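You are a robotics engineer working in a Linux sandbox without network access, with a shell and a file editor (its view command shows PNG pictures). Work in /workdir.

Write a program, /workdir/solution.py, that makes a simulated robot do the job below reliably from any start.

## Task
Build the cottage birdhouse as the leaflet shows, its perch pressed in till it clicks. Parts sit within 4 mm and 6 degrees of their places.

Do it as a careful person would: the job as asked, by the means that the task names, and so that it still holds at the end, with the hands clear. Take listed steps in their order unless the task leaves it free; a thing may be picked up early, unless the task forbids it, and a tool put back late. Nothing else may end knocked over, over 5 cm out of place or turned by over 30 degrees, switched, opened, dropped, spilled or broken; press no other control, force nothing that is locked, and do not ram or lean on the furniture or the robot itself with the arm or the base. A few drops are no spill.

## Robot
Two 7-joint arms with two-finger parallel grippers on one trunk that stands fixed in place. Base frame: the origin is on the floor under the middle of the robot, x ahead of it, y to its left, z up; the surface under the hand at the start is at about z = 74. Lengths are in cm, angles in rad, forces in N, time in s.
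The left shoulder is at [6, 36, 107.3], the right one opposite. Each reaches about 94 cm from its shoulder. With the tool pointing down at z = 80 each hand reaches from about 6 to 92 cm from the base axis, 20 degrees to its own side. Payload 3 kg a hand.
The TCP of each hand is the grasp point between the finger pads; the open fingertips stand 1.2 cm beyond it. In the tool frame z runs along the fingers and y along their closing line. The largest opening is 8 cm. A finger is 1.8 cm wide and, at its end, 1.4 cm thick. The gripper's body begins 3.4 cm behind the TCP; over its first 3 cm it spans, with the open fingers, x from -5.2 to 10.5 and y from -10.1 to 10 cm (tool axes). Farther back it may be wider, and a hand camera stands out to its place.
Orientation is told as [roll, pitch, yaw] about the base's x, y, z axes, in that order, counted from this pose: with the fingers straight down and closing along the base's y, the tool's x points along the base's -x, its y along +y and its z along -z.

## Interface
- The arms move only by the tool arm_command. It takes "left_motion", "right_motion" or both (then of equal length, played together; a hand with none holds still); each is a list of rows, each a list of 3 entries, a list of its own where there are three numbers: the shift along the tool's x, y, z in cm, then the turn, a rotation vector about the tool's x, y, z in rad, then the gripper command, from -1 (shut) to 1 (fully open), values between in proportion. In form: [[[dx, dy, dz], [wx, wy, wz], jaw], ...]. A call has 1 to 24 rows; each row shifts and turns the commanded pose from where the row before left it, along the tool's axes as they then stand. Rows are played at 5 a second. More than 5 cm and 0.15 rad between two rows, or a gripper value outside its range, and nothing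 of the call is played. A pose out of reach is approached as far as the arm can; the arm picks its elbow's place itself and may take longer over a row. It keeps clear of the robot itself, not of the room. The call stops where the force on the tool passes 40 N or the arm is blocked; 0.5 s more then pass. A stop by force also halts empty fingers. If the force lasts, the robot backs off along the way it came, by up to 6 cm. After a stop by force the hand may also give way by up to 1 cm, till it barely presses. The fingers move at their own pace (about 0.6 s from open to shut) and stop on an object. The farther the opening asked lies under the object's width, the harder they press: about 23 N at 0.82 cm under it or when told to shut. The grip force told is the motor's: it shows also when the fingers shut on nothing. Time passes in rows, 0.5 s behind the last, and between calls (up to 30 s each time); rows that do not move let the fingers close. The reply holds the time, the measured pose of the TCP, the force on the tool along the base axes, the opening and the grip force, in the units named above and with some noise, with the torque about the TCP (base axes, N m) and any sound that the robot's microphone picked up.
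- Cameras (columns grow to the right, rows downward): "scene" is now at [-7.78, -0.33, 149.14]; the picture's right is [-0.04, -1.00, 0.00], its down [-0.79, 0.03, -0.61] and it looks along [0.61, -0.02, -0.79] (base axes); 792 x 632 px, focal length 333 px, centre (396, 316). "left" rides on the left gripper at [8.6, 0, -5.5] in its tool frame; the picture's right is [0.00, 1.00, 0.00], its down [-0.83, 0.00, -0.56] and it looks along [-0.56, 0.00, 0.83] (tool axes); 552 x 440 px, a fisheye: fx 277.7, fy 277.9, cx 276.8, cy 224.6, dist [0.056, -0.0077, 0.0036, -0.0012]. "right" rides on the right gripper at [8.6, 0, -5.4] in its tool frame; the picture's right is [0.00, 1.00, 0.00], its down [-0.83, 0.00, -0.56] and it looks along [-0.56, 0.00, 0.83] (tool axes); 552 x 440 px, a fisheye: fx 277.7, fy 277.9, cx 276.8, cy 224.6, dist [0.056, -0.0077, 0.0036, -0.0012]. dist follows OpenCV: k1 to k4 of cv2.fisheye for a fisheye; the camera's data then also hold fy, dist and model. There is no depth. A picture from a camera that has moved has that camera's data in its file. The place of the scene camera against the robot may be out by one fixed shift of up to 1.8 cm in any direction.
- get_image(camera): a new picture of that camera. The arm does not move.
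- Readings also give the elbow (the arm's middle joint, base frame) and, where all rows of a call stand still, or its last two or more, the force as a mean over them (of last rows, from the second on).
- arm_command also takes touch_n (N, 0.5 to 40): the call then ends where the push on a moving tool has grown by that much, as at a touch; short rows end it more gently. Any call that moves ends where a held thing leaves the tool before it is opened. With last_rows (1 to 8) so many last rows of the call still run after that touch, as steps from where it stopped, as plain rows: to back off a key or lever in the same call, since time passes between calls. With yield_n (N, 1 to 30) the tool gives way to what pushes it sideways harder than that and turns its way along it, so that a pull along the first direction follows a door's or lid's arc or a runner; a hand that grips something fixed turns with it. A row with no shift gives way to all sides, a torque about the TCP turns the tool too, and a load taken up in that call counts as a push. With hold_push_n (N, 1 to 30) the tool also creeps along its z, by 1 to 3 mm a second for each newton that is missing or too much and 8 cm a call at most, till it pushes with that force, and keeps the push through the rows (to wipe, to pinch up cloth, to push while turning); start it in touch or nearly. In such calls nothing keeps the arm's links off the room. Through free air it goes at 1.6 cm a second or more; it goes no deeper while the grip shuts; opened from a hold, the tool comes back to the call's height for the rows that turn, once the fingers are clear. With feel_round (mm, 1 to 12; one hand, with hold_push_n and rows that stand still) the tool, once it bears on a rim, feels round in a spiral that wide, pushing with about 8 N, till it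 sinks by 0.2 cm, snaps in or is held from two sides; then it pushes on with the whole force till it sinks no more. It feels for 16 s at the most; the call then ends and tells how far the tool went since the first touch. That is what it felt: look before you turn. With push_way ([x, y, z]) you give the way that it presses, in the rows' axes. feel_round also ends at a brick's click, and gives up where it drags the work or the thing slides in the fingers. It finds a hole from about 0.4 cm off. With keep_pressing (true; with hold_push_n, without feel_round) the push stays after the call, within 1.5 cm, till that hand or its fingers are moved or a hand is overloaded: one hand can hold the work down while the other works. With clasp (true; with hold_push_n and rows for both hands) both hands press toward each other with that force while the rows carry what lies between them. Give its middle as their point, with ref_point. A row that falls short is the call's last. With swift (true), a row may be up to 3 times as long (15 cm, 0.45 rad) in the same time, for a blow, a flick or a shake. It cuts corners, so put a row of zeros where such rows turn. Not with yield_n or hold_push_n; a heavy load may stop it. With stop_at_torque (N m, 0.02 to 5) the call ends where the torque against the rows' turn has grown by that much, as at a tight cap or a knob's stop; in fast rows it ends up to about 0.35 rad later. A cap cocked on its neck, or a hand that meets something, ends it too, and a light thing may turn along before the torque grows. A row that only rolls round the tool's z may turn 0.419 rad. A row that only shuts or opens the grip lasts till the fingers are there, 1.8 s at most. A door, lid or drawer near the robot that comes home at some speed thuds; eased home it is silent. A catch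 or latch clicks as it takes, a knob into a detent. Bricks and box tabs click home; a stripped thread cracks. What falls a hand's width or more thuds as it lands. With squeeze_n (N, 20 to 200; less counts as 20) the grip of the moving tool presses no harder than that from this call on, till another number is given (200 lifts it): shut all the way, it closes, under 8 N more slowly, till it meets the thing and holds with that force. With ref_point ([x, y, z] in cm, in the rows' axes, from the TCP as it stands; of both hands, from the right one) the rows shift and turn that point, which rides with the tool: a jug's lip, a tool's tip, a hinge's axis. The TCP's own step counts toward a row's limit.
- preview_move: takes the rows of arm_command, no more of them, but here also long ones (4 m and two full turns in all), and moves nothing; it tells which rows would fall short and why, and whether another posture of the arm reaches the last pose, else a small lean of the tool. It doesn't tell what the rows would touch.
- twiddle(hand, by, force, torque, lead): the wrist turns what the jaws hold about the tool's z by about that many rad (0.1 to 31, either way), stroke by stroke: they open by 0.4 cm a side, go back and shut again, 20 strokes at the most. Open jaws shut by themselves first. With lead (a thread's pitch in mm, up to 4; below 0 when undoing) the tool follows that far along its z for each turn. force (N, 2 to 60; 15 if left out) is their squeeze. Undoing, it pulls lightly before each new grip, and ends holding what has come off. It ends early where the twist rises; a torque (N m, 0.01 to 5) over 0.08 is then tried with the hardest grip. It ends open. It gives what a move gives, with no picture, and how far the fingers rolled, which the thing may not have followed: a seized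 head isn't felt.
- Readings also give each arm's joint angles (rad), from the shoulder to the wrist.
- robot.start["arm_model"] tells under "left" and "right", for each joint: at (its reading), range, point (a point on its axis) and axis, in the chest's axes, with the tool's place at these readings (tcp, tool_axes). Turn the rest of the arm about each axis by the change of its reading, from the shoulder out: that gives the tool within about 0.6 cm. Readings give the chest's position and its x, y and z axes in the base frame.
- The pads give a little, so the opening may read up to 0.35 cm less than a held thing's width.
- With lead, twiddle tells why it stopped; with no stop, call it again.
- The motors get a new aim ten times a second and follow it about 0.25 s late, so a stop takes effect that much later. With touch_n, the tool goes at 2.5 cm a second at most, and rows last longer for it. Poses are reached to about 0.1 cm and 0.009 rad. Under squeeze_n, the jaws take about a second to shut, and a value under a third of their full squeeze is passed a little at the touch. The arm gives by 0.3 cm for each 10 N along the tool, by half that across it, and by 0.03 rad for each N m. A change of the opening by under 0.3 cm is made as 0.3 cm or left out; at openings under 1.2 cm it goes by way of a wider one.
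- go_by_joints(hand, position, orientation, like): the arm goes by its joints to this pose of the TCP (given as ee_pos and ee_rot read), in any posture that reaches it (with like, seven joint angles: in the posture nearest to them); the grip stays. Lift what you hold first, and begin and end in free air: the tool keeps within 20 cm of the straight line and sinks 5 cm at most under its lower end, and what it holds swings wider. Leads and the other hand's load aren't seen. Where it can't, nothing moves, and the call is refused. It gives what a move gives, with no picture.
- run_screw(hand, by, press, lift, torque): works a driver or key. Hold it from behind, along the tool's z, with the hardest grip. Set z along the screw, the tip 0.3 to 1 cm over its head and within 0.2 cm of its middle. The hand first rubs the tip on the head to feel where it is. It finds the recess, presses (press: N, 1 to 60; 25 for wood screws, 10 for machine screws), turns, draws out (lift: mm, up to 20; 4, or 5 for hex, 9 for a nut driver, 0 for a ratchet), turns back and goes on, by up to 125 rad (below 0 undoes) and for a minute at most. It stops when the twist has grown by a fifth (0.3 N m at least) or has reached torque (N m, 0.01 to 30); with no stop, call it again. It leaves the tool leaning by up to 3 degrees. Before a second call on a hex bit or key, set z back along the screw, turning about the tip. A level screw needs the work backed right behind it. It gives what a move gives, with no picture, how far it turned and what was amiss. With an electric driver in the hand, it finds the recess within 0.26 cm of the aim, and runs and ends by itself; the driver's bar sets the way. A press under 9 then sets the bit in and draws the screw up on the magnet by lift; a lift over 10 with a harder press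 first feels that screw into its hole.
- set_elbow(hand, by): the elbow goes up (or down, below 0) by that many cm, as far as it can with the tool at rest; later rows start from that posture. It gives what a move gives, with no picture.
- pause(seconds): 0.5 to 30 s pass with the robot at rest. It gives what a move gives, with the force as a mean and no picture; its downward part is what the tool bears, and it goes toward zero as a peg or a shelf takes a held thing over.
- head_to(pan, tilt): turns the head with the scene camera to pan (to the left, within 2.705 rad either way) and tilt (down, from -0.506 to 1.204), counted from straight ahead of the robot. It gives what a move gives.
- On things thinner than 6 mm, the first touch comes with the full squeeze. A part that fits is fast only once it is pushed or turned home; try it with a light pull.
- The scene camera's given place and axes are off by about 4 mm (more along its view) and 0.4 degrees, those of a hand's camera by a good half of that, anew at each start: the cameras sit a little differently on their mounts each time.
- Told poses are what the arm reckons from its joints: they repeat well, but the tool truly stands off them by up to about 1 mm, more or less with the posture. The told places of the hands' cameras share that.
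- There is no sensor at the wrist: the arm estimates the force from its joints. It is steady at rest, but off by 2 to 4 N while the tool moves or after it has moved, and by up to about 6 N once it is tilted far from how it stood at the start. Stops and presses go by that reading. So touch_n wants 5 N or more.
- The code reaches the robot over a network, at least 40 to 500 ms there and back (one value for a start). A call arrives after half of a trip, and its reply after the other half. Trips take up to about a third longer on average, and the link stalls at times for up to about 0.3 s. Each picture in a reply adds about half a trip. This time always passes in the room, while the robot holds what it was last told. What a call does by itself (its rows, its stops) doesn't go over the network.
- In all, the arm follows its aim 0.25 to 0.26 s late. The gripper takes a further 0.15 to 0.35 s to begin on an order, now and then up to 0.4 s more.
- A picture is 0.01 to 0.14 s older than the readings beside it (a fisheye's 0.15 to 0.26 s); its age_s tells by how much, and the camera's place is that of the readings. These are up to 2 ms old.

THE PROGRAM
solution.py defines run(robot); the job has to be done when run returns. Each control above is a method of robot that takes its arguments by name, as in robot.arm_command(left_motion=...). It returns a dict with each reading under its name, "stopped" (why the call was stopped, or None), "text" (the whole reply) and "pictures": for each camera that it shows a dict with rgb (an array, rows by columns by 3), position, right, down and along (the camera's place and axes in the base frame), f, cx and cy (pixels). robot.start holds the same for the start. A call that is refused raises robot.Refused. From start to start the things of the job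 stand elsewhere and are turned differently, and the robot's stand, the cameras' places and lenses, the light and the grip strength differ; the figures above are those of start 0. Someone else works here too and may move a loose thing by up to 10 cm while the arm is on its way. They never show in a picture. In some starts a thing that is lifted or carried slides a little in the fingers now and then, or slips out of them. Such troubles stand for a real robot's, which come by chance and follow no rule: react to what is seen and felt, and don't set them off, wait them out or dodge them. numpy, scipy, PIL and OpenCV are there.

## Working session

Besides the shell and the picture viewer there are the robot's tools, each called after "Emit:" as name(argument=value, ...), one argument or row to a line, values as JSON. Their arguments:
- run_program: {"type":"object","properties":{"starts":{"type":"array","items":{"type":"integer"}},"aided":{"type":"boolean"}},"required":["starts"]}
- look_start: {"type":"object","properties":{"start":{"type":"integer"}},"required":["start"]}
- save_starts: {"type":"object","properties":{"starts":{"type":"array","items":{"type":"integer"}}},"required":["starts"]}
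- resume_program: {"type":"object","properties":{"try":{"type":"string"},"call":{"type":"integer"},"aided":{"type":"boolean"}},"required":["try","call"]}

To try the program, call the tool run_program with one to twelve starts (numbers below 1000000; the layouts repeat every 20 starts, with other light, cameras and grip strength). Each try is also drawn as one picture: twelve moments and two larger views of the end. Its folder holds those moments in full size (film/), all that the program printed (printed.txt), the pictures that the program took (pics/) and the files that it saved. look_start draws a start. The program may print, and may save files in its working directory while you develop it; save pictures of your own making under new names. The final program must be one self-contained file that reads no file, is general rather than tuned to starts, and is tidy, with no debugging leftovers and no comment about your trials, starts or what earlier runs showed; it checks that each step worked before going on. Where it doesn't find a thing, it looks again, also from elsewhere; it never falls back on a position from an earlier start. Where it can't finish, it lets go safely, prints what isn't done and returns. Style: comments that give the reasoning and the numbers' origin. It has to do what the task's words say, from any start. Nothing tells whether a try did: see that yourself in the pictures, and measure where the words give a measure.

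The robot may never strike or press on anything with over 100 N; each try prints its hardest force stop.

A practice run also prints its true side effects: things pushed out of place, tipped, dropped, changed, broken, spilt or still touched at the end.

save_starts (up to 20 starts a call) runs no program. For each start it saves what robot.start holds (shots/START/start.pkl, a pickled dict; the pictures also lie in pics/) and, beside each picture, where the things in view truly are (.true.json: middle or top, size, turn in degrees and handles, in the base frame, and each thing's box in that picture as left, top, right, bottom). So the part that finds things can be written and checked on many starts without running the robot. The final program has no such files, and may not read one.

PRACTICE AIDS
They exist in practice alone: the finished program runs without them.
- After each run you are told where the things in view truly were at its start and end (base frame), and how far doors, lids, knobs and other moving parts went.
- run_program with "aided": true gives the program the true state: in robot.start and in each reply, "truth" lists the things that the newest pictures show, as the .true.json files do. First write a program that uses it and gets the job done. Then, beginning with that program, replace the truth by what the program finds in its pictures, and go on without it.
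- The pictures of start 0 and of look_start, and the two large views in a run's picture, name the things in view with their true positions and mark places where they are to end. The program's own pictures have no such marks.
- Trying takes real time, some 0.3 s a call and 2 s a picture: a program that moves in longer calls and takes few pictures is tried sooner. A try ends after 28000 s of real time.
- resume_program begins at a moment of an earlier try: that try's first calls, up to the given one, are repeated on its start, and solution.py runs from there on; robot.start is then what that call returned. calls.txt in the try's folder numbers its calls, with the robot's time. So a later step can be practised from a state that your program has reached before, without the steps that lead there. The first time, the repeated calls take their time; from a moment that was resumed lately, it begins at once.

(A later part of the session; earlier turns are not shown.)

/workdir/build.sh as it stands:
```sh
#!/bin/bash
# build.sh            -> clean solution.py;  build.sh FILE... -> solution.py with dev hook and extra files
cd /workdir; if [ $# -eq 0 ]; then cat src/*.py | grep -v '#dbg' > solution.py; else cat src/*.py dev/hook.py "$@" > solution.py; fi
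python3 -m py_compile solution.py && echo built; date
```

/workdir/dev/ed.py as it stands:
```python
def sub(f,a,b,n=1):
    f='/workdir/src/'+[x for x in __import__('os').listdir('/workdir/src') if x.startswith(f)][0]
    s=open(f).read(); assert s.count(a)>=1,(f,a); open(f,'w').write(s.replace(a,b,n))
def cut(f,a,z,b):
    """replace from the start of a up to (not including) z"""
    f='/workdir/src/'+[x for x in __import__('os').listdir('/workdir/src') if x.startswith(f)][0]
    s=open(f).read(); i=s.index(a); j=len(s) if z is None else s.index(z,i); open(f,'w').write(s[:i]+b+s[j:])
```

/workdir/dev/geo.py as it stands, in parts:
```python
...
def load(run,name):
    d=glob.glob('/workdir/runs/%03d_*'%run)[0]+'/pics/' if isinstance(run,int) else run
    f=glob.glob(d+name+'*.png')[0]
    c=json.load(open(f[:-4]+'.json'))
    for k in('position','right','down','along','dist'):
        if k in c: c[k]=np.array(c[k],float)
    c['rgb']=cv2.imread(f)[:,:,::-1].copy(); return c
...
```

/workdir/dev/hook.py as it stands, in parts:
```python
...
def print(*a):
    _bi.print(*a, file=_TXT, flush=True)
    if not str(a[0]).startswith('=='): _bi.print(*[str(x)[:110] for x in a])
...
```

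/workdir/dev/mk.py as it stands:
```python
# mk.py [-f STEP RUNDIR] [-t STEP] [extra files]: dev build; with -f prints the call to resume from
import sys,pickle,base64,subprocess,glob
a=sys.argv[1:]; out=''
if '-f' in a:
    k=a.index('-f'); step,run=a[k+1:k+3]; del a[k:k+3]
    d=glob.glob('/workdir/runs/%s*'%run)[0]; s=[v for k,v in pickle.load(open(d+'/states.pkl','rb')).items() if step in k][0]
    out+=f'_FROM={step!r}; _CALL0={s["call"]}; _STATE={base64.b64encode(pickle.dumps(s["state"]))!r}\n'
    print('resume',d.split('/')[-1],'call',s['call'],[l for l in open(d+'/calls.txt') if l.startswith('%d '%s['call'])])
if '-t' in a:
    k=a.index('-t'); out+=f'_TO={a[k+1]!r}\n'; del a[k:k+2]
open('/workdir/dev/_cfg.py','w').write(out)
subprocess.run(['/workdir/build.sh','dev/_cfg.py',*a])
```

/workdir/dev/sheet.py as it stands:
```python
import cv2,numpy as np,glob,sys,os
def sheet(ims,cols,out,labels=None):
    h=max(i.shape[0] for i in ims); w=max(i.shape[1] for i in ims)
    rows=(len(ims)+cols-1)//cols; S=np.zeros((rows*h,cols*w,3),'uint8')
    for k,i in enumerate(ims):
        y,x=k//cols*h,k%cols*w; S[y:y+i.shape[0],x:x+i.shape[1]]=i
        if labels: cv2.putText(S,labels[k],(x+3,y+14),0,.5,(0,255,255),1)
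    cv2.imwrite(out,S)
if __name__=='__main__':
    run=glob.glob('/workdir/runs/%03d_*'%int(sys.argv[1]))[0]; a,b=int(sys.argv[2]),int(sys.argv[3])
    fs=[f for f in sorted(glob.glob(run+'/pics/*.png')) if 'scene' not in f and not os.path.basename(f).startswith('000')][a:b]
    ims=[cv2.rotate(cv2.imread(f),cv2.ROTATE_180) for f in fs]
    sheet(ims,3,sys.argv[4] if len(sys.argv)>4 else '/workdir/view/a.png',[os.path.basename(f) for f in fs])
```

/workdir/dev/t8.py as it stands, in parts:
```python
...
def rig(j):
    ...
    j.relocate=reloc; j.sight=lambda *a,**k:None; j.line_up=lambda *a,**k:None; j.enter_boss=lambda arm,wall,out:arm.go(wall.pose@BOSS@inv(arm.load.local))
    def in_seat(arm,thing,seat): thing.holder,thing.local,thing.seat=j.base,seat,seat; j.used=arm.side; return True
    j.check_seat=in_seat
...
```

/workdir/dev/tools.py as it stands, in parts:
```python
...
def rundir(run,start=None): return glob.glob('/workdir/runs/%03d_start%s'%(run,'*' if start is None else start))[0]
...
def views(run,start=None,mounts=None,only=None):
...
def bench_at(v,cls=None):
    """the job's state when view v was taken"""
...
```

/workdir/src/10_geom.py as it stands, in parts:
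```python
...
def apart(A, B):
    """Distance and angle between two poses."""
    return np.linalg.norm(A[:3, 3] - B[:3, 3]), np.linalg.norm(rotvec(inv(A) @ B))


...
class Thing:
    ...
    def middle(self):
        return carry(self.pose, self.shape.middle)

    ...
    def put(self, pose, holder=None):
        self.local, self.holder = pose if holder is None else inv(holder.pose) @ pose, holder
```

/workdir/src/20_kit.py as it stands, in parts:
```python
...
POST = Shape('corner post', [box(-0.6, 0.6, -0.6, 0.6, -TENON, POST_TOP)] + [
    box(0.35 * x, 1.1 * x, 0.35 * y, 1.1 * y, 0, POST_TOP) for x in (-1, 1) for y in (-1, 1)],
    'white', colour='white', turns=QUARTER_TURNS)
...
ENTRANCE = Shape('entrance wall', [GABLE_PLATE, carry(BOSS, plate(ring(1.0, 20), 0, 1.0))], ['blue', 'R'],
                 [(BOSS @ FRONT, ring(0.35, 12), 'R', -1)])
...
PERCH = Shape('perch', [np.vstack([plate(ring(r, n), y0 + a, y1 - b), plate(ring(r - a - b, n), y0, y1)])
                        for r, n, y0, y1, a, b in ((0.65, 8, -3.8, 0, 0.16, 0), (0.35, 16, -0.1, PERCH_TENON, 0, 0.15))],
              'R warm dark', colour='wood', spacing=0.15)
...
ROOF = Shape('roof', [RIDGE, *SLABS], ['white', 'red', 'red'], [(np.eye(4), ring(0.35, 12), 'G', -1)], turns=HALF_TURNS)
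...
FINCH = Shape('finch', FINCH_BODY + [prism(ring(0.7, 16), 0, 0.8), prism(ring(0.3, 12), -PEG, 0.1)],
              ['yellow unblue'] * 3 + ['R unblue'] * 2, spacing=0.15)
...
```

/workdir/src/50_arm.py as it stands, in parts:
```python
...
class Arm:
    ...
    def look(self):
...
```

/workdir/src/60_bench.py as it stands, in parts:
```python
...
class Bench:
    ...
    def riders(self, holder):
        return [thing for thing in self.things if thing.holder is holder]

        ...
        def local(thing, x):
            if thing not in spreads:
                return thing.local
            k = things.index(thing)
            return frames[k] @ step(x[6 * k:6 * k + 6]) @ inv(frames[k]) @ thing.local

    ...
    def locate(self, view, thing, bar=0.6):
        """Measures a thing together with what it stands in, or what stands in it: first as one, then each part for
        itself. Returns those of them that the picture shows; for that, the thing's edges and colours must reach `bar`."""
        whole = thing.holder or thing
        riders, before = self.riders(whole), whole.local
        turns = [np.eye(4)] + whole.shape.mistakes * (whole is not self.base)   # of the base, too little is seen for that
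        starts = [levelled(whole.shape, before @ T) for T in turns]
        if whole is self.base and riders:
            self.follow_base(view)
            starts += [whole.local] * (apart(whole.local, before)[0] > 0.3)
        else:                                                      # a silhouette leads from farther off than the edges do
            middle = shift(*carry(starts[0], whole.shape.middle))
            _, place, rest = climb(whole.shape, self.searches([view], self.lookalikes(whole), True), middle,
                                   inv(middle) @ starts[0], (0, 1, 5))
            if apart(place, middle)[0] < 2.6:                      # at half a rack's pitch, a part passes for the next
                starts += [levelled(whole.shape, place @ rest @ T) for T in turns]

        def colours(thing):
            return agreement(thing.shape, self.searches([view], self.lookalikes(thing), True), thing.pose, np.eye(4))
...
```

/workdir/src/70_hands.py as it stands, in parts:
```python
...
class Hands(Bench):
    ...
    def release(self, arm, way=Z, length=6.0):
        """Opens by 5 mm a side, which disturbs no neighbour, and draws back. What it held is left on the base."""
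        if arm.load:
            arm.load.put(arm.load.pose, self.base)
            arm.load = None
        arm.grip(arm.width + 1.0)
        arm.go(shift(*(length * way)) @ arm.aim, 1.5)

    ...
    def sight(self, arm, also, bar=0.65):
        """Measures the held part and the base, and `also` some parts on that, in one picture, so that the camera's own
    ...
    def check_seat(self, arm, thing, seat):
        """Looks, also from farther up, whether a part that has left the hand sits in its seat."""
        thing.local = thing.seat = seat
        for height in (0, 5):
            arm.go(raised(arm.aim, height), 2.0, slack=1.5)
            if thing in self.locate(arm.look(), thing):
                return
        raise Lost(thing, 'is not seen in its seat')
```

Emit:
run_program(
  starts=[317,323,327,214,203,242,337,343,357,349],
  aided=true,
)

```text
start 317: the program ran to its end; ended at 261 s after 121 calls; force stops 0; side effects: none; picture: runs/040_start317/film.png
truly, at the start (base frame, cm): birdhouse base middle [64.2, -24.2, 75.1], turned 173.0 degrees; nest plug middle [56.3, -65.5, 75.5], turned -49.0 degrees; seed cake middle [36.4, -53.1, 75.5], turned -92.0 degrees; corner post middle [47.2, 25.4, 80.8], turned -100.0 degrees; corner post middle [52.9, 24.4, 80.8], turned -100.0 degrees; corner post middle [58.6, 23.4, 80.8], turned -100.0 degrees; corner post middle [64.4, 22.4, 80.8], turned -100.0 degrees; window wall middle [40.7, 4.4, 80.3], turned -78.0 degrees; window wall middle [46.5, 5.7, 80.3], turned -78.0 degrees; entrance wall middle [52.0, 6.8, 82.9], turned -78.0 degrees; gable wall middle [58.0, 8.1, 82.9], turned -78.0 degrees; picket fence middle [41.3, -38.7, 77.4], turned -89.0 degrees; picket fence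 middle [46.5, -38.5, 77.4], turned -89.0 degrees; birdhouse roof middle [68.1, -49.4, 79.0], turned 57.0 degrees; carved finch middle [34.2, -33.2, 74.9], turned 75.0 degrees; perch middle [47.9, -22.2, 74.6], turned -74.0 degrees
truly, at the end (base frame, cm): birdhouse base middle [53.0, -13.1, 75.1], turned -90.0 degrees; nest plug middle [56.3, -65.5, 75.5], turned -49.0 degrees; seed cake middle [45.2, -13.0, 76.3], turned -145.0 degrees; corner post middle [47.2, 25.4, 80.8], turned -100.0 degrees; corner post middle [52.9, 24.4, 80.8], turned -100.0 degrees; corner post middle [58.6, 23.4, 80.8], turned -100.0 degrees; corner post middle [64.4, 22.4, 80.8], turned -100.0 degrees; window wall middle [40.7, 4.4, 80.3], turned -78.0 degrees; window wall middle [46.5, 5.7, 80.3], turned -78.0 degrees; entrance wall middle [52.0, 6.8, 82.9], turned -78.0 degrees; gable wall middle [58.0, 8.1, 82.9], turned -78.0 degrees; picket fence middle [41.3, -38.7, 77.4], turned -89.0 degrees; picket fence middle [46.5, -38.5, 77.4], turned -89.0 degrees; birdhouse roof middle [68.1, -49.4, 79.0], turned 57.0 degrees; carved finch middle [34.2, -33.2, 74.9], turned 75.0 degrees; perch middle [41.9, -66.0, 74.6], turned 135.0 degrees
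seed cake: can't multiply sequence by non-int of type 'numpy.bool'
seed cake: list index out of range
seed cake: list index out of range
seed cake: list index out of range
seed cake: list index out of range
seed cake: list index out of range
seed cake: list index out of range
Not done: seed cake, nest plug, corner post 1, corner post 2, corner post 3, corner post 4, gable wall, window

start 323: the program ran to its end; ended at 291 s after 144 calls; force stops 0; side effects: none; picture: runs/040_start323/film.png
truly, at the start (base frame, cm): birdhouse base middle [61.3, -14.0, 75.1], turned 91.0 degrees; nest plug middle [52.1, -34.3, 75.5], turned -153.0 degrees; seed cake middle [54.2, -54.2, 75.5], turned 38.0 degrees; corner post middle [46.3, 34.1, 80.8], turned -107.0 degrees; corner post middle [51.9, 32.4, 80.8], turned -107.0 degrees; corner post middle [57.4, 30.7, 80.8], turned -107.0 degrees; corner post middle [63.0, 29.0, 80.8], turned -107.0 degrees; window wall middle [46.9, 15.5, 80.3], turned -104.0 degrees; window wall middle [52.8, 14.0, 80.3], turned -104.0 degrees; entrance wall middle [58.1, 12.7, 82.9], turned -104.0 degrees; gable wall middle [64.1, 11.2, 82.9], turned -104.0 degrees; picket fence middle [38.0, -33.7, 77.4], turned -89.0 degrees; picket fence middle [43.2, -33.7, 77.4], turned -89.0 degrees; birdhouse roof middle [69.2, -41.6, 79.0], turned -162.0 degrees; carved finch middle [43.9, -3.1, 74.9], turned -100.0 degrees; perch middle [39.7, -13.0, 74.6], turned -79.0 degrees
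truly, at the end (base frame, cm): birdhouse base middle [55.0, -7.0, 75.1], turned -90.0 degrees; nest plug middle [52.1, -34.3, 75.5], turned -153.0 degrees; seed cake middle [47.3, -7.1, 76.3], turned 106.0 degrees; corner post middle [46.3, 34.1, 80.8], turned -107.0 degrees; corner post middle [51.9, 32.4, 80.8], turned -107.0 degrees; corner post middle [57.4, 30.7, 80.8], turned -107.0 degrees; corner post middle [63.0, 29.0, 80.8], turned -107.0 degrees; window wall middle [46.9, 15.5, 80.3], turned -104.0 degrees; window wall middle [52.8, 14.0, 80.3], turned -104.0 degrees; entrance wall middle [58.1, 12.7, 82.9], turned -104.0 degrees; gable wall middle [64.1, 11.2, 82.9], turned -104.0 degrees; picket fence middle [38.0, -33.7, 77.4], turned -89.0 degrees; picket fence middle [43.2, -33.7, 77.4], turned -89.0 degrees; birdhouse roof middle [69.2, -41.6, 79.0], turned -162.0 degrees; carved finch middle [38.7, 21.0, 74.9], turned 178.0 degrees; perch middle [39.7, -13.0, 74.6], turned -79.0 degrees
seed cake: can't multiply sequence by non-int of type 'numpy.bool'
seed cake: list index out of range
seed cake: list index out of range
seed cake: list index out of range
seed cake: list index out of range
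seed cake: list index out of range
seed cake: list index out of range
Not done: seed cake, nest plug, corner post 1, corner post 2, corner post 3, corner post 4, gable wall, window

start 327: the program ran to its end; ended at 391 s after 170 calls; force stops 0; side effects: none; picture: runs/040_start327/film.png
truly, at the start (base frame, cm): birdhouse base middle [66.7, 4.7, 75.1], turned -90.0 degrees; nest plug middle [59.7, -48.5, 75.5], turned 77.0 degrees; seed cake middle [46.0, -42.0, 75.5], turned -78.0 degrees; corner post middle [54.8, 38.7, 80.8], turned -69.0 degrees; corner post middle [60.2, 40.8, 80.8], turned -69.0 degrees; corner post middle [65.6, 43.0, 80.8], turned -69.0 degrees; corner post middle [71.0, 45.1, 80.8], turned -69.0 degrees; window wall middle [61.8, 26.1, 80.3], turned -94.0 degrees; window wall middle [67.7, 25.7, 80.3], turned -94.0 degrees; entrance wall middle [73.3, 25.3, 82.9], turned -94.0 degrees; gable wall middle [79.4, 25.0, 82.9], turned -94.0 degrees; picket fence middle [47.3, -25.4, 77.4], turned -76.0 degrees; picket fence middle [52.4, -24.1, 77.4], turned -76.0 degrees; birdhouse roof middle [69.1, -22.3, 79.0], turned 6.0 degrees; carved finch middle [51.3, -5.9, 74.9], turned -119.0 degrees; perch middle [61.9, -9.2, 74.6], turned -107.0 degrees
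truly, at the end (base frame, cm): birdhouse base middle [55.0, -1.0, 75.1], turned -90.0 degrees; nest plug middle [59.7, -48.5, 75.5], turned 77.0 degrees; seed cake middle [47.3, -1.0, 76.3], turned -15.0 degrees; corner post middle [54.8, 38.7, 80.8], turned -69.0 degrees; corner post middle [60.2, 40.8, 80.8], turned -69.0 degrees; corner post middle [65.6, 43.0, 80.8], turned -69.0 degrees; corner post middle [71.0, 45.1, 80.8], turned -69.0 degrees; window wall middle [61.8, 26.1, 80.3], turned -94.0 degrees; window wall middle [67.7, 25.7, 80.3], turned -94.0 degrees; entrance wall middle [73.3, 25.3, 82.9], turned -94.0 degrees; gable wall middle [79.4, 25.0, 82.9], turned -94.0 degrees; picket fence middle [47.3, -25.4, 77.4], turned -76.0 degrees; picket fence middle [52.4, -24.1, 77.4], turned -76.0 degrees; birdhouse roof middle [69.1, -22.3, 79.0], turned 6.0 degrees; carved finch middle [69.0, -56.9, 74.9], turned 135.0 degrees; perch middle [69.0, -39.0, 74.6], turned 45.0 degrees
base: the finch is not where it should be
seed cake: can't multiply sequence by non-int of type 'numpy.bool'
seed cake: list index out of range
seed cake: list index out of range
seed cake: list index out of range
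seed cake: list index out of range
seed cake: list index out of range
seed cake: list index out of range
Not done: seed cake, nest plug, corner post 1, corner post 2, corner post 3, corner post 4, gable wall, window

start 214: the program ran to its end; ended at 294 s after 123 calls; force stops 0; side effects: none; picture: runs/040_start214/film.png
truly, at the start (base frame, cm): birdhouse base middle [68.1, -7.1, 75.1], turned -5.0 degrees; nest plug middle [42.9, -57.3, 75.5], turned 137.0 degrees; seed cake middle [44.7, -49.5, 75.5], turned -93.0 degrees; corner post middle [44.2, 31.7, 80.8], turned -103.0 degrees; corner post middle [49.8, 30.4, 80.8], turned -103.0 degrees; corner post middle [55.5, 29.1, 80.8], turned -103.0 degrees; corner post middle [61.1, 27.8, 80.8], turned -103.0 degrees; window wall middle [54.1, 13.7, 80.3], turned -83.0 degrees; window wall middle [60.1, 14.4, 80.3], turned -83.0 degrees; entrance wall middle [65.6, 15.1, 82.9], turned -83.0 degrees; gable wall middle [71.7, 15.8, 82.9], turned -83.0 degrees; picket fence middle [54.6, -39.7, 77.4], turned -91.0 degrees; picket fence middle [59.8, -39.8, 77.4], turned -91.0 degrees; birdhouse roof middle [77.6, -50.4, 79.0], turned 65.0 degrees; carved finch middle [71.1, -24.1, 74.9], turned -169.0 degrees; perch middle [50.0, -16.1, 74.6], turned -84.0 degrees
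truly, at the end (base frame, cm): birdhouse base middle [53.0, -5.0, 75.1], turned -90.0 degrees; nest plug middle [42.9, -57.3, 75.5], turned 137.0 degrees; seed cake middle [45.3, -5.0, 76.3], turned -82.0 degrees; corner post middle [44.2, 31.7, 80.8], turned -103.0 degrees; corner post middle [49.8, 30.4, 80.8], turned -103.0 degrees; corner post middle [55.5, 29.1, 80.8], turned -103.0 degrees; corner post middle [61.1, 27.8, 80.8], turned -103.0 degrees; window wall middle [54.1, 13.7, 80.3], turned -83.0 degrees; window wall middle [60.1, 14.4, 80.3], turned -83.0 degrees; entrance wall middle [65.6, 15.1, 82.9], turned -83.0 degrees; gable wall middle [71.7, 15.8, 82.9], turned -83.0 degrees; picket fence middle [54.6, -39.7, 77.4], turned -91.0 degrees; picket fence middle [59.8, -39.8, 77.4], turned -91.0 degrees; birdhouse roof middle [77.6, -50.4, 79.0], turned 65.0 degrees; carved finch middle [71.1, -24.1, 74.9], turned -169.0 degrees; perch middle [54.0, -21.0, 74.6], turned 45.0 degrees
seed cake: can't multiply sequence by non-int of type 'numpy.bool'
seed cake: list index out of range
seed cake: list index out of range
seed cake: list index out of range
seed cake: list index out of range
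seed cake: list index out of range
seed cake: list index out of range
Not done: seed cake, nest plug, corner post 1, corner post 2, corner post 3, corner post 4, gable wall, window

start 203: the program ran to its end; ended at 260 s after 121 calls; force stops 0; side effects: none; picture: runs/040_start203/film.png
truly, at the start (base frame, cm): birdhouse base middle [61.3, -14.0, 75.1], turned 91.0 degrees; nest plug middle [52.1, -34.3, 75.5], turned -153.0 degrees; seed cake middle [54.2, -54.2, 75.5], turned 38.0 degrees; corner post middle [46.3, 34.1, 80.8], turned -107.0 degrees; corner post middle [51.9, 32.4, 80.8], turned -107.0 degrees; corner post middle [57.4, 30.7, 80.8], turned -107.0 degrees; corner post middle [63.0, 29.0, 80.8], turned -107.0 degrees; window wall middle [46.9, 15.5, 80.3], turned -104.0 degrees; window wall middle [52.8, 14.0, 80.3], turned -104.0 degrees; entrance wall middle [58.1, 12.7, 82.9], turned -104.0 degrees; gable wall middle [64.1, 11.2, 82.9], turned -104.0 degrees; picket fence middle [38.0, -33.7, 77.4], turned -89.0 degrees; picket fence middle [43.2, -33.7, 77.4], turned -89.0 degrees; birdhouse roof middle [69.2, -41.6, 79.0], turned -162.0 degrees; carved finch middle [43.9, -3.1, 74.9], turned -100.0 degrees; perch middle [39.7, -13.0, 74.6], turned -79.0 degrees
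truly, at the end (base frame, cm): birdhouse base middle [55.0, -9.0, 75.1], turned -90.0 degrees; nest plug middle [52.1, -34.3, 75.5], turned -153.0 degrees; seed cake middle [47.2, -9.1, 76.3], turned 107.0 degrees; corner post middle [46.3, 34.1, 80.8], turned -107.0 degrees; corner post middle [51.9, 32.4, 80.8], turned -107.0 degrees; corner post middle [57.4, 30.7, 80.8], turned -107.0 degrees; corner post middle [63.0, 29.0, 80.8], turned -107.0 degrees; window wall middle [46.9, 15.5, 80.3], turned -104.0 degrees; window wall middle [52.8, 14.0, 80.3], turned -104.0 degrees; entrance wall middle [58.1, 12.7, 82.9], turned -104.0 degrees; gable wall middle [64.1, 11.2, 82.9], turned -104.0 degrees; picket fence middle [38.0, -33.7, 77.4], turned -89.0 degrees; picket fence middle [43.2, -33.7, 77.4], turned -89.0 degrees; birdhouse roof middle [69.2, -41.6, 79.0], turned -162.0 degrees; carved finch middle [38.9, 21.1, 74.9], turned -180.0 degrees; perch middle [39.7, -13.0, 74.6], turned -79.0 degrees
seed cake: can't multiply sequence by non-int of type 'numpy.bool'
seed cake: list index out of range
seed cake: list index out of range
seed cake: list index out of range
seed cake: list index out of range
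seed cake: list index out of range
seed cake: list index out of range
Not done: seed cake, nest plug, corner post 1, corner post 2, corner post 3, corner post 4, gable wall, window

start 242: the program ran to its end; ended at 211 s after 97 calls; force stops 0; side effects: none; picture: runs/040_start242/film.png
truly, at the start (base frame, cm): birdhouse base middle [51.2, -5.5, 75.1], turned 86.0 degrees; nest plug middle [44.4, -58.4, 75.5], turned -88.0 degrees; seed cake middle [51.8, -24.3, 75.5], turned 169.0 degrees; corner post middle [47.0, 32.8, 80.8], turned -69.0 degrees; corner post middle [52.4, 34.9, 80.8], turned -69.0 degrees; corner post middle [57.8, 36.9, 80.8], turned -69.0 degrees; corner post middle [63.2, 39.0, 80.8], turned -69.0 degrees; window wall middle [27.2, 18.2, 80.3], turned -98.0 degrees; window wall middle [33.1, 17.3, 80.3], turned -98.0 degrees; entrance wall middle [38.6, 16.5, 82.9], turned -98.0 degrees; gable wall middle [44.7, 15.6, 82.9], turned -98.0 degrees; picket fence middle [30.0, -36.6, 77.4], turned -55.0 degrees; picket fence middle [34.3, -33.6, 77.4], turned -55.0 degrees; birdhouse roof middle [59.3, -37.7, 79.0], turned -171.0 degrees; carved finch middle [36.6, -52.6, 74.9], turned 40.0 degrees; perch middle [28.7, -9.5, 74.6], turned -71.0 degrees
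truly, at the end (base frame, cm): birdhouse base middle [53.0, -3.0, 75.1], turned -90.0 degrees; nest plug middle [44.4, -58.4, 75.5], turned -88.0 degrees; seed cake middle [45.3, -2.9, 76.3], turned 140.0 degrees; corner post middle [47.0, 32.8, 80.8], turned -69.0 degrees; corner post middle [52.4, 34.9, 80.8], turned -69.0 degrees; corner post middle [57.8, 36.9, 80.8], turned -69.0 degrees; corner post middle [63.2, 39.0, 80.8], turned -69.0 degrees; window wall middle [27.2, 18.2, 80.3], turned -98.0 degrees; window wall middle [33.1, 17.3, 80.3], turned -98.0 degrees; entrance wall middle [38.6, 16.5, 82.9], turned -98.0 degrees; gable wall middle [44.7, 15.6, 82.9], turned -98.0 degrees; picket fence middle [30.0, -36.6, 77.4], turned -55.0 degrees; picket fence middle [34.3, -33.6, 77.4], turned -55.0 degrees; birdhouse roof middle [59.3, -37.7, 79.0], turned -171.0 degrees; carved finch middle [36.6, -52.6, 74.9], turned 40.0 degrees; perch middle [28.7, -9.5, 74.6], turned -71.0 degrees
seed cake: can't multiply sequence by non-int of type 'numpy.bool'
seed cake: list index out of range
seed cake: list index out of range
seed cake: list index out of range
seed cake: list index out of range
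seed cake: list index out of range
seed cake: list index out of range
Not done: seed cake, nest plug, corner post 1, corner post 2, corner post 3, corner post 4, gable wall, window

start 337: the program ran to its end; ended at 254 s after 123 calls; force stops 0; side effects: none; picture: runs/040_start337/film.png
truly, at the start (base frame, cm): birdhouse base middle [64.2, -24.2, 75.1], turned 173.0 degrees; nest plug middle [56.3, -65.5, 75.5], turned -49.0 degrees; seed cake middle [36.4, -53.1, 75.5], turned -92.0 degrees; corner post middle [47.2, 25.4, 80.8], turned -100.0 degrees; corner post middle [52.9, 24.4, 80.8], turned -100.0 degrees; corner post middle [58.6, 23.4, 80.8], turned -100.0 degrees; corner post middle [64.4, 22.4, 80.8], turned -100.0 degrees; window wall middle [40.7, 4.4, 80.3], turned -78.0 degrees; window wall middle [46.5, 5.7, 80.3], turned -78.0 degrees; entrance wall middle [52.0, 6.8, 82.9], turned -78.0 degrees; gable wall middle [58.0, 8.1, 82.9], turned -78.0 degrees; picket fence middle [41.3, -38.7, 77.4], turned -89.0 degrees; picket fence middle [46.5, -38.5, 77.4], turned -89.0 degrees; birdhouse roof middle [68.1, -49.4, 79.0], turned 57.0 degrees; carved finch middle [34.2, -33.2, 74.9], turned 75.0 degrees; perch middle [47.9, -22.2, 74.6], turned -74.0 degrees
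truly, at the end (base frame, cm): birdhouse base middle [53.0, -13.0, 75.1], turned -90.0 degrees; nest plug middle [56.3, -65.5, 75.5], turned -49.0 degrees; seed cake middle [45.3, -13.0, 76.3], turned -142.0 degrees; corner post middle [47.2, 25.4, 80.8], turned -100.0 degrees; corner post middle [52.9, 24.4, 80.8], turned -100.0 degrees; corner post middle [58.6, 23.4, 80.8], turned -100.0 degrees; corner post middle [64.4, 22.4, 80.8], turned -100.0 degrees; window wall middle [40.7, 4.4, 80.3], turned -78.0 degrees; window wall middle [46.5, 5.7, 80.3], turned -78.0 degrees; entrance wall middle [52.0, 6.8, 82.9], turned -78.0 degrees; gable wall middle [58.0, 8.1, 82.9], turned -78.0 degrees; picket fence middle [41.3, -38.7, 77.4], turned -89.0 degrees; picket fence middle [46.5, -38.5, 77.4], turned -89.0 degrees; birdhouse roof middle [68.1, -49.4, 79.0], turned 57.0 degrees; carved finch middle [34.2, -33.2, 74.9], turned 75.0 degrees; perch middle [39.0, -65.9, 74.6], turned 135.0 degrees
seed cake: can't multiply sequence by non-int of type 'numpy.bool'
seed cake: list index out of range
seed cake: list index out of range
seed cake: list index out of range
seed cake: list index out of range
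seed cake: list index out of range
seed cake: list index out of range
Not done: seed cake, nest plug, corner post 1, corner post 2, corner post 3, corner post 4, gable wall, window

start 343: the program ran to its end; ended at 318 s after 150 calls; force stops 0; side effects: none; picture: runs/040_start343/film.png
truly, at the start (base frame, cm): birdhouse base middle [61.3, -14.0, 75.1], turned 91.0 degrees; nest plug middle [52.1, -34.3, 75.5], turned -153.0 degrees; seed cake middle [54.2, -54.2, 75.5], turned 38.0 degrees; corner post middle [46.3, 34.1, 80.8], turned -107.0 degrees; corner post middle [51.9, 32.4, 80.8], turned -107.0 degrees; corner post middle [57.4, 30.7, 80.8], turned -107.0 degrees; corner post middle [63.0, 29.0, 80.8], turned -107.0 degrees; window wall middle [46.9, 15.5, 80.3], turned -104.0 degrees; window wall middle [52.8, 14.0, 80.3], turned -104.0 degrees; entrance wall middle [58.1, 12.7, 82.9], turned -104.0 degrees; gable wall middle [64.1, 11.2, 82.9], turned -104.0 degrees; picket fence middle [38.0, -33.7, 77.4], turned -89.0 degrees; picket fence middle [43.2, -33.7, 77.4], turned -89.0 degrees; birdhouse roof middle [69.2, -41.6, 79.0], turned -162.0 degrees; carved finch middle [43.9, -3.1, 74.9], turned -100.0 degrees; perch middle [39.7, -13.0, 74.6], turned -79.0 degrees
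truly, at the end (base frame, cm): birdhouse base middle [54.9, -7.1, 75.1], turned -90.0 degrees; nest plug middle [52.1, -34.3, 75.5], turned -153.0 degrees; seed cake middle [47.2, -7.1, 76.3], turned 120.0 degrees; corner post middle [46.3, 34.1, 80.8], turned -107.0 degrees; corner post middle [51.9, 32.4, 80.8], turned -107.0 degrees; corner post middle [57.4, 30.7, 80.8], turned -107.0 degrees; corner post middle [63.0, 29.0, 80.8], turned -107.0 degrees; window wall middle [46.9, 15.5, 80.3], turned -104.0 degrees; window wall middle [52.8, 14.0, 80.3], turned -104.0 degrees; entrance wall middle [58.1, 12.7, 82.9], turned -104.0 degrees; gable wall middle [64.1, 11.2, 82.9], turned -104.0 degrees; picket fence middle [38.0, -33.7, 77.4], turned -89.0 degrees; picket fence middle [43.2, -33.7, 77.4], turned -89.0 degrees; birdhouse roof middle [69.2, -41.6, 79.0], turned -162.0 degrees; carved finch middle [60.0, 39.0, 74.9], turned 136.0 degrees; perch middle [39.7, -13.0, 74.6], turned -79.0 degrees
seed cake: can't multiply sequence by non-int of type 'numpy.bool'
seed cake: list index out of range
seed cake: list index out of range
seed cake: list index out of range
seed cake: list index out of range
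seed cake: list index out of range
seed cake: list index out of range
Not done: seed cake, nest plug, corner post 1, corner post 2, corner post 3, corner post 4, gable wall, window

start 357: the program ran to its end; ended at 246 s after 119 calls; force stops 0; side effects: none; picture: runs/040_start357/film.png
truly, at the start (base frame, cm): birdhouse base middle [64.2, -24.2, 75.1], turned 173.0 degrees; nest plug middle [56.3, -65.5, 75.5], turned -49.0 degrees; seed cake middle [36.4, -53.1, 75.5], turned -92.0 degrees; corner post middle [47.2, 25.4, 80.8], turned -100.0 degrees; corner post middle [52.9, 24.4, 80.8], turned -100.0 degrees; corner post middle [58.6, 23.4, 80.8], turned -100.0 degrees; corner post middle [64.4, 22.4, 80.8], turned -100.0 degrees; window wall middle [40.7, 4.4, 80.3], turned -78.0 degrees; window wall middle [46.5, 5.7, 80.3], turned -78.0 degrees; entrance wall middle [52.0, 6.8, 82.9], turned -78.0 degrees; gable wall middle [58.0, 8.1, 82.9], turned -78.0 degrees; picket fence middle [41.3, -38.7, 77.4], turned -89.0 degrees; picket fence middle [46.5, -38.5, 77.4], turned -89.0 degrees; birdhouse roof middle [68.1, -49.4, 79.0], turned 57.0 degrees; carved finch middle [34.2, -33.2, 74.9], turned 75.0 degrees; perch middle [47.9, -22.2, 74.6], turned -74.0 degrees
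truly, at the end (base frame, cm): birdhouse base middle [53.0, -12.9, 75.1], turned -90.0 degrees; nest plug middle [56.3, -65.5, 75.5], turned -49.0 degrees; seed cake middle [45.2, -12.9, 76.3], turned -138.0 degrees; corner post middle [47.2, 25.4, 80.8], turned -100.0 degrees; corner post middle [52.9, 24.4, 80.8], turned -100.0 degrees; corner post middle [58.6, 23.4, 80.8], turned -100.0 degrees; corner post middle [64.4, 22.4, 80.8], turned -100.0 degrees; window wall middle [40.7, 4.4, 80.3], turned -78.0 degrees; window wall middle [46.5, 5.7, 80.3], turned -78.0 degrees; entrance wall middle [52.0, 6.8, 82.9], turned -78.0 degrees; gable wall middle [58.0, 8.1, 82.9], turned -78.0 degrees; picket fence middle [41.3, -38.7, 77.4], turned -89.0 degrees; picket fence middle [46.5, -38.5, 77.4], turned -89.0 degrees; birdhouse roof middle [68.1, -49.4, 79.0], turned 57.0 degrees; carved finch middle [34.2, -33.2, 74.9], turned 75.0 degrees; perch middle [39.0, -65.9, 74.6], turned 135.0 degrees
seed cake: can't multiply sequence by non-int of type 'numpy.bool'
seed cake: list index out of range
seed cake: list index out of range
seed cake: list index out of range
seed cake: list index out of range
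seed cake: list index out of range
seed cake: list index out of range
Not done: seed cake, nest plug, corner post 1, corner post 2, corner post 3, corner post 4, gable wall, window

start 349: the program ran to its end; ended at 247 s after 125 calls; force stops 0; side effects: none; picture: runs/040_start349/film.png
truly, at the start (base frame, cm): birdhouse base middle [66.2, -7.6, 75.1], turned -83.0 degrees; nest plug middle [55.1, -48.3, 75.5], turned 112.0 degrees; seed cake middle [43.4, -46.6, 75.5], turned 138.0 degrees; corner post middle [53.8, 39.3, 80.8], turned -107.0 degrees; corner post middle [59.4, 37.7, 80.8], turned -107.0 degrees; corner post middle [64.9, 36.0, 80.8], turned -107.0 degrees; corner post middle [70.5, 34.3, 80.8], turned -107.0 degrees; window wall middle [52.8, 16.3, 80.3], turned -83.0 degrees; window wall middle [58.8, 17.0, 80.3], turned -83.0 degrees; entrance wall middle [64.3, 17.7, 82.9], turned -83.0 degrees; gable wall middle [70.4, 18.4, 82.9], turned -83.0 degrees; picket fence middle [54.4, -28.7, 77.4], turned -119.0 degrees; picket fence middle [58.9, -31.3, 77.4], turned -119.0 degrees; birdhouse roof middle [77.9, -31.8, 79.0], turned -109.0 degrees; carved finch middle [79.1, -47.7, 74.9], turned -31.0 degrees; perch middle [41.9, -9.3, 74.6], turned -111.0 degrees
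truly, at the end (base frame, cm): birdhouse base middle [53.0, -1.1, 75.1], turned -90.0 degrees; nest plug middle [55.1, -48.3, 75.5], turned 112.0 degrees; seed cake middle [45.3, -1.0, 76.3], turned -141.0 degrees; corner post middle [53.8, 39.3, 80.8], turned -107.0 degrees; corner post middle [59.4, 37.7, 80.8], turned -107.0 degrees; corner post middle [64.9, 36.0, 80.8], turned -107.0 degrees; corner post middle [70.5, 34.3, 80.8], turned -107.0 degrees; window wall middle [52.8, 16.3, 80.3], turned -83.0 degrees; window wall middle [58.8, 17.0, 80.3], turned -83.0 degrees; entrance wall middle [64.3, 17.7, 82.9], turned -83.0 degrees; gable wall middle [70.4, 18.4, 82.9], turned -83.0 degrees; picket fence middle [54.4, -28.7, 77.4], turned -119.0 degrees; picket fence middle [58.9, -31.3, 77.4], turned -119.0 degrees; birdhouse roof middle [77.9, -31.8, 79.0], turned -109.0 degrees; carved finch middle [79.1, -47.7, 74.9], turned -31.0 degrees; perch middle [42.0, -18.0, 74.6], turned 0.0 degrees
seed cake: can't multiply sequence by non-int of type 'numpy.bool'
seed cake: list index out of range
seed cake: list index out of range
seed cake: list index out of range
seed cake: list index out of range
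seed cake: list index out of range
seed cake: list index out of range
Not done: seed cake, nest plug, corner post 1, corner post 2, corner post 3, corner post 4, gable wall, window
```

```bash
cd /workdir; python3 - <<'E'
exec(open('/workdir/dev/ed.py').read())
sub('60','''            starts += [whole.local] * (apart(whole.local, before)[0] > 0.3)
''','''            if apart(whole.local, before)[0] > 0.3:
                starts.append(whole.local)
''')
sub('70','''        """Opens by 5 mm a side, which disturbs no neighbour, and draws back. What it held is left on the base."""
        if arm.load:
            arm.load.put(arm.load.pose, self.base)
            arm.load = None
''','''        """Opens by 5 mm a side, which disturbs no neighbour, and draws back. What it held is left on the base, and
        counts as lost till it has been seen in its seat."""
        if arm.load:
            arm.load.put(arm.load.pose, self.base)
            arm.load.lost, arm.load = True, None
''')
sub('70','''            if thing in self.locate(arm.look(), thing):
                return
''','''            if thing in self.locate(arm.look(), thing):
                thing.lost = False
                return
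''')
E
sed -i 's/thing.holder,thing.local,thing.seat=j.base,seat,seat;/thing.holder,thing.local,thing.seat,thing.lost=j.base,seat,seat,False;/' dev/t8.py
cat > /tmp/q3.py <<'E'
# replays sight and check_seat on logged views; compares with the next logged state
exec(open('/workdir/dev/tools.py').read())
def dbg(*a):
    if a[0]=='base slid': print('[slid]',end='')
for spec in sys.argv[1:]:
    run,start=map(int,spec.split(':')); V=views(run,start); txt=open(rundir(run,start)+'/log.txt').read(); t0=time.process_time(); print(spec,end=' ')
    import re
    sights={int(m[0]):m[1] for m in re.findall(r'fit (\d+) \| (?:seed cake|nest plug|corner post|\w+ wall|perch|picket fence|roof|finch) [^|]*\| base(.*)',txt)}
    locs={int(a):b for a,b in re.findall(r'locate (\d+) ([a-z ]+) ',txt)}
    for v in V:
        b=bench_at(v)
        if not b.base: continue
        tr=[t for t in v.log['truth'] or [] if 'base' in t['name']]; load=v.arm.load; res=''
        try:
            if v.n in sights and load:
                near=lambda sh,n:sorted([t for t in b.riders(b.base) if t.shape is sh],key=lambda t:np.linalg.norm(t.middle[:2]-load.middle[:2]))[:n]
                also=near(ROOF,1) if load.shape is FINCH else near(ENTRANCE,1) if load.shape is PERCH else near(POST,2) if 'wall' in load.name else []
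                v.arm.opening=round(v.log['opening'],1); b.sight(v.arm,also,.4); res='s'
            elif v.n in locs:
                c=[t for t in b.riders(b.base) if t.name==locs[v.n] and np.linalg.norm(t.middle-v.tool[:3,3])<18]
                if not c: continue
                t=min(c,key=lambda t:np.linalg.norm(t.middle[:2]-v.tool[:2,3])); res='L' if t in b.locate(v,t) else f'(no {t.name} {v.n})'
            else: continue
        except Trouble as e: res=f'({v.n} {e})'
        e=np.linalg.norm(b.base.local[:2,3]-tr[0]['centre'][:2]) if tr else 0
        print(res+('' if e<.35 else '!%d:%.1f'%(v.n,e)),end='')
    print(' %.0fs'%(time.process_time()-t0),flush=True)
E
python3 /tmp/q3.py 29:203 29:214 33:242 > /tmp/a.txt 2>&1 & python3 /tmp/q3.py 33:237 34:252 34:243 > /tmp/b.txt 2>&1; wait; cat /tmp/a.txt /tmp/b.txt
```

```text
29:203 ssLssLsssLssLssLssLssLssLssLssLsssLssLssLssLssLLL 62s
29:214 ssLssLsssLsssLssLssLssLssLssLssLssssss[slid]LssLssLssLssLLL 64s
33:242 ssLssLssLssLssLssLssLssLssLssLssLssLssLssLssLLL 59s
33:237 ssLssLssLssLssLssLssLssLssLssLsssL[slid]LssLsssssLssLssLLL 74s
34:252 ssLssssLssLssLssLssssLssLssLssLssLsssLssssssssssLsssssLssLssLLL 72s
34:243 ssLssLssLssLssLsssssssssssssssssssssLssLssLssLssLssLssLssLssLsssLLL 74s
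```

```bash
cd /workdir; python3 dev/mk.py; cp -r src /tmp/src_bak11; cat src/*.py | grep -v '#dbg' | awk 'length>122'; cat dev/sum.sh
```

```text
built
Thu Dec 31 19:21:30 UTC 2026
#!/bin/bash
# sum.sh RUNPREFIX: one line a step
for d in /workdir/runs/$1*; do echo "# $(basename $d)"; grep -v " fit \|line_up\|changed by as much\| rel \| calib\| width \| press " $(ls $d/log.txt $d/printed.txt 2>/dev/null|head -1) | sed 's/^   \. //; s/ call \([0-9]*\) clock.*/ @\1/; s/\(left [-0-9.]*\) \[.*/\1/; s/corner post/post/g; s/ wall//g; s/  */ /g; s/arm_command stopped: //; s/; the commanded pose is now the measured one//' | cut -c1-${2:-130} | tr '\n' ';' | sed 's/==/|/g'; echo; done
```

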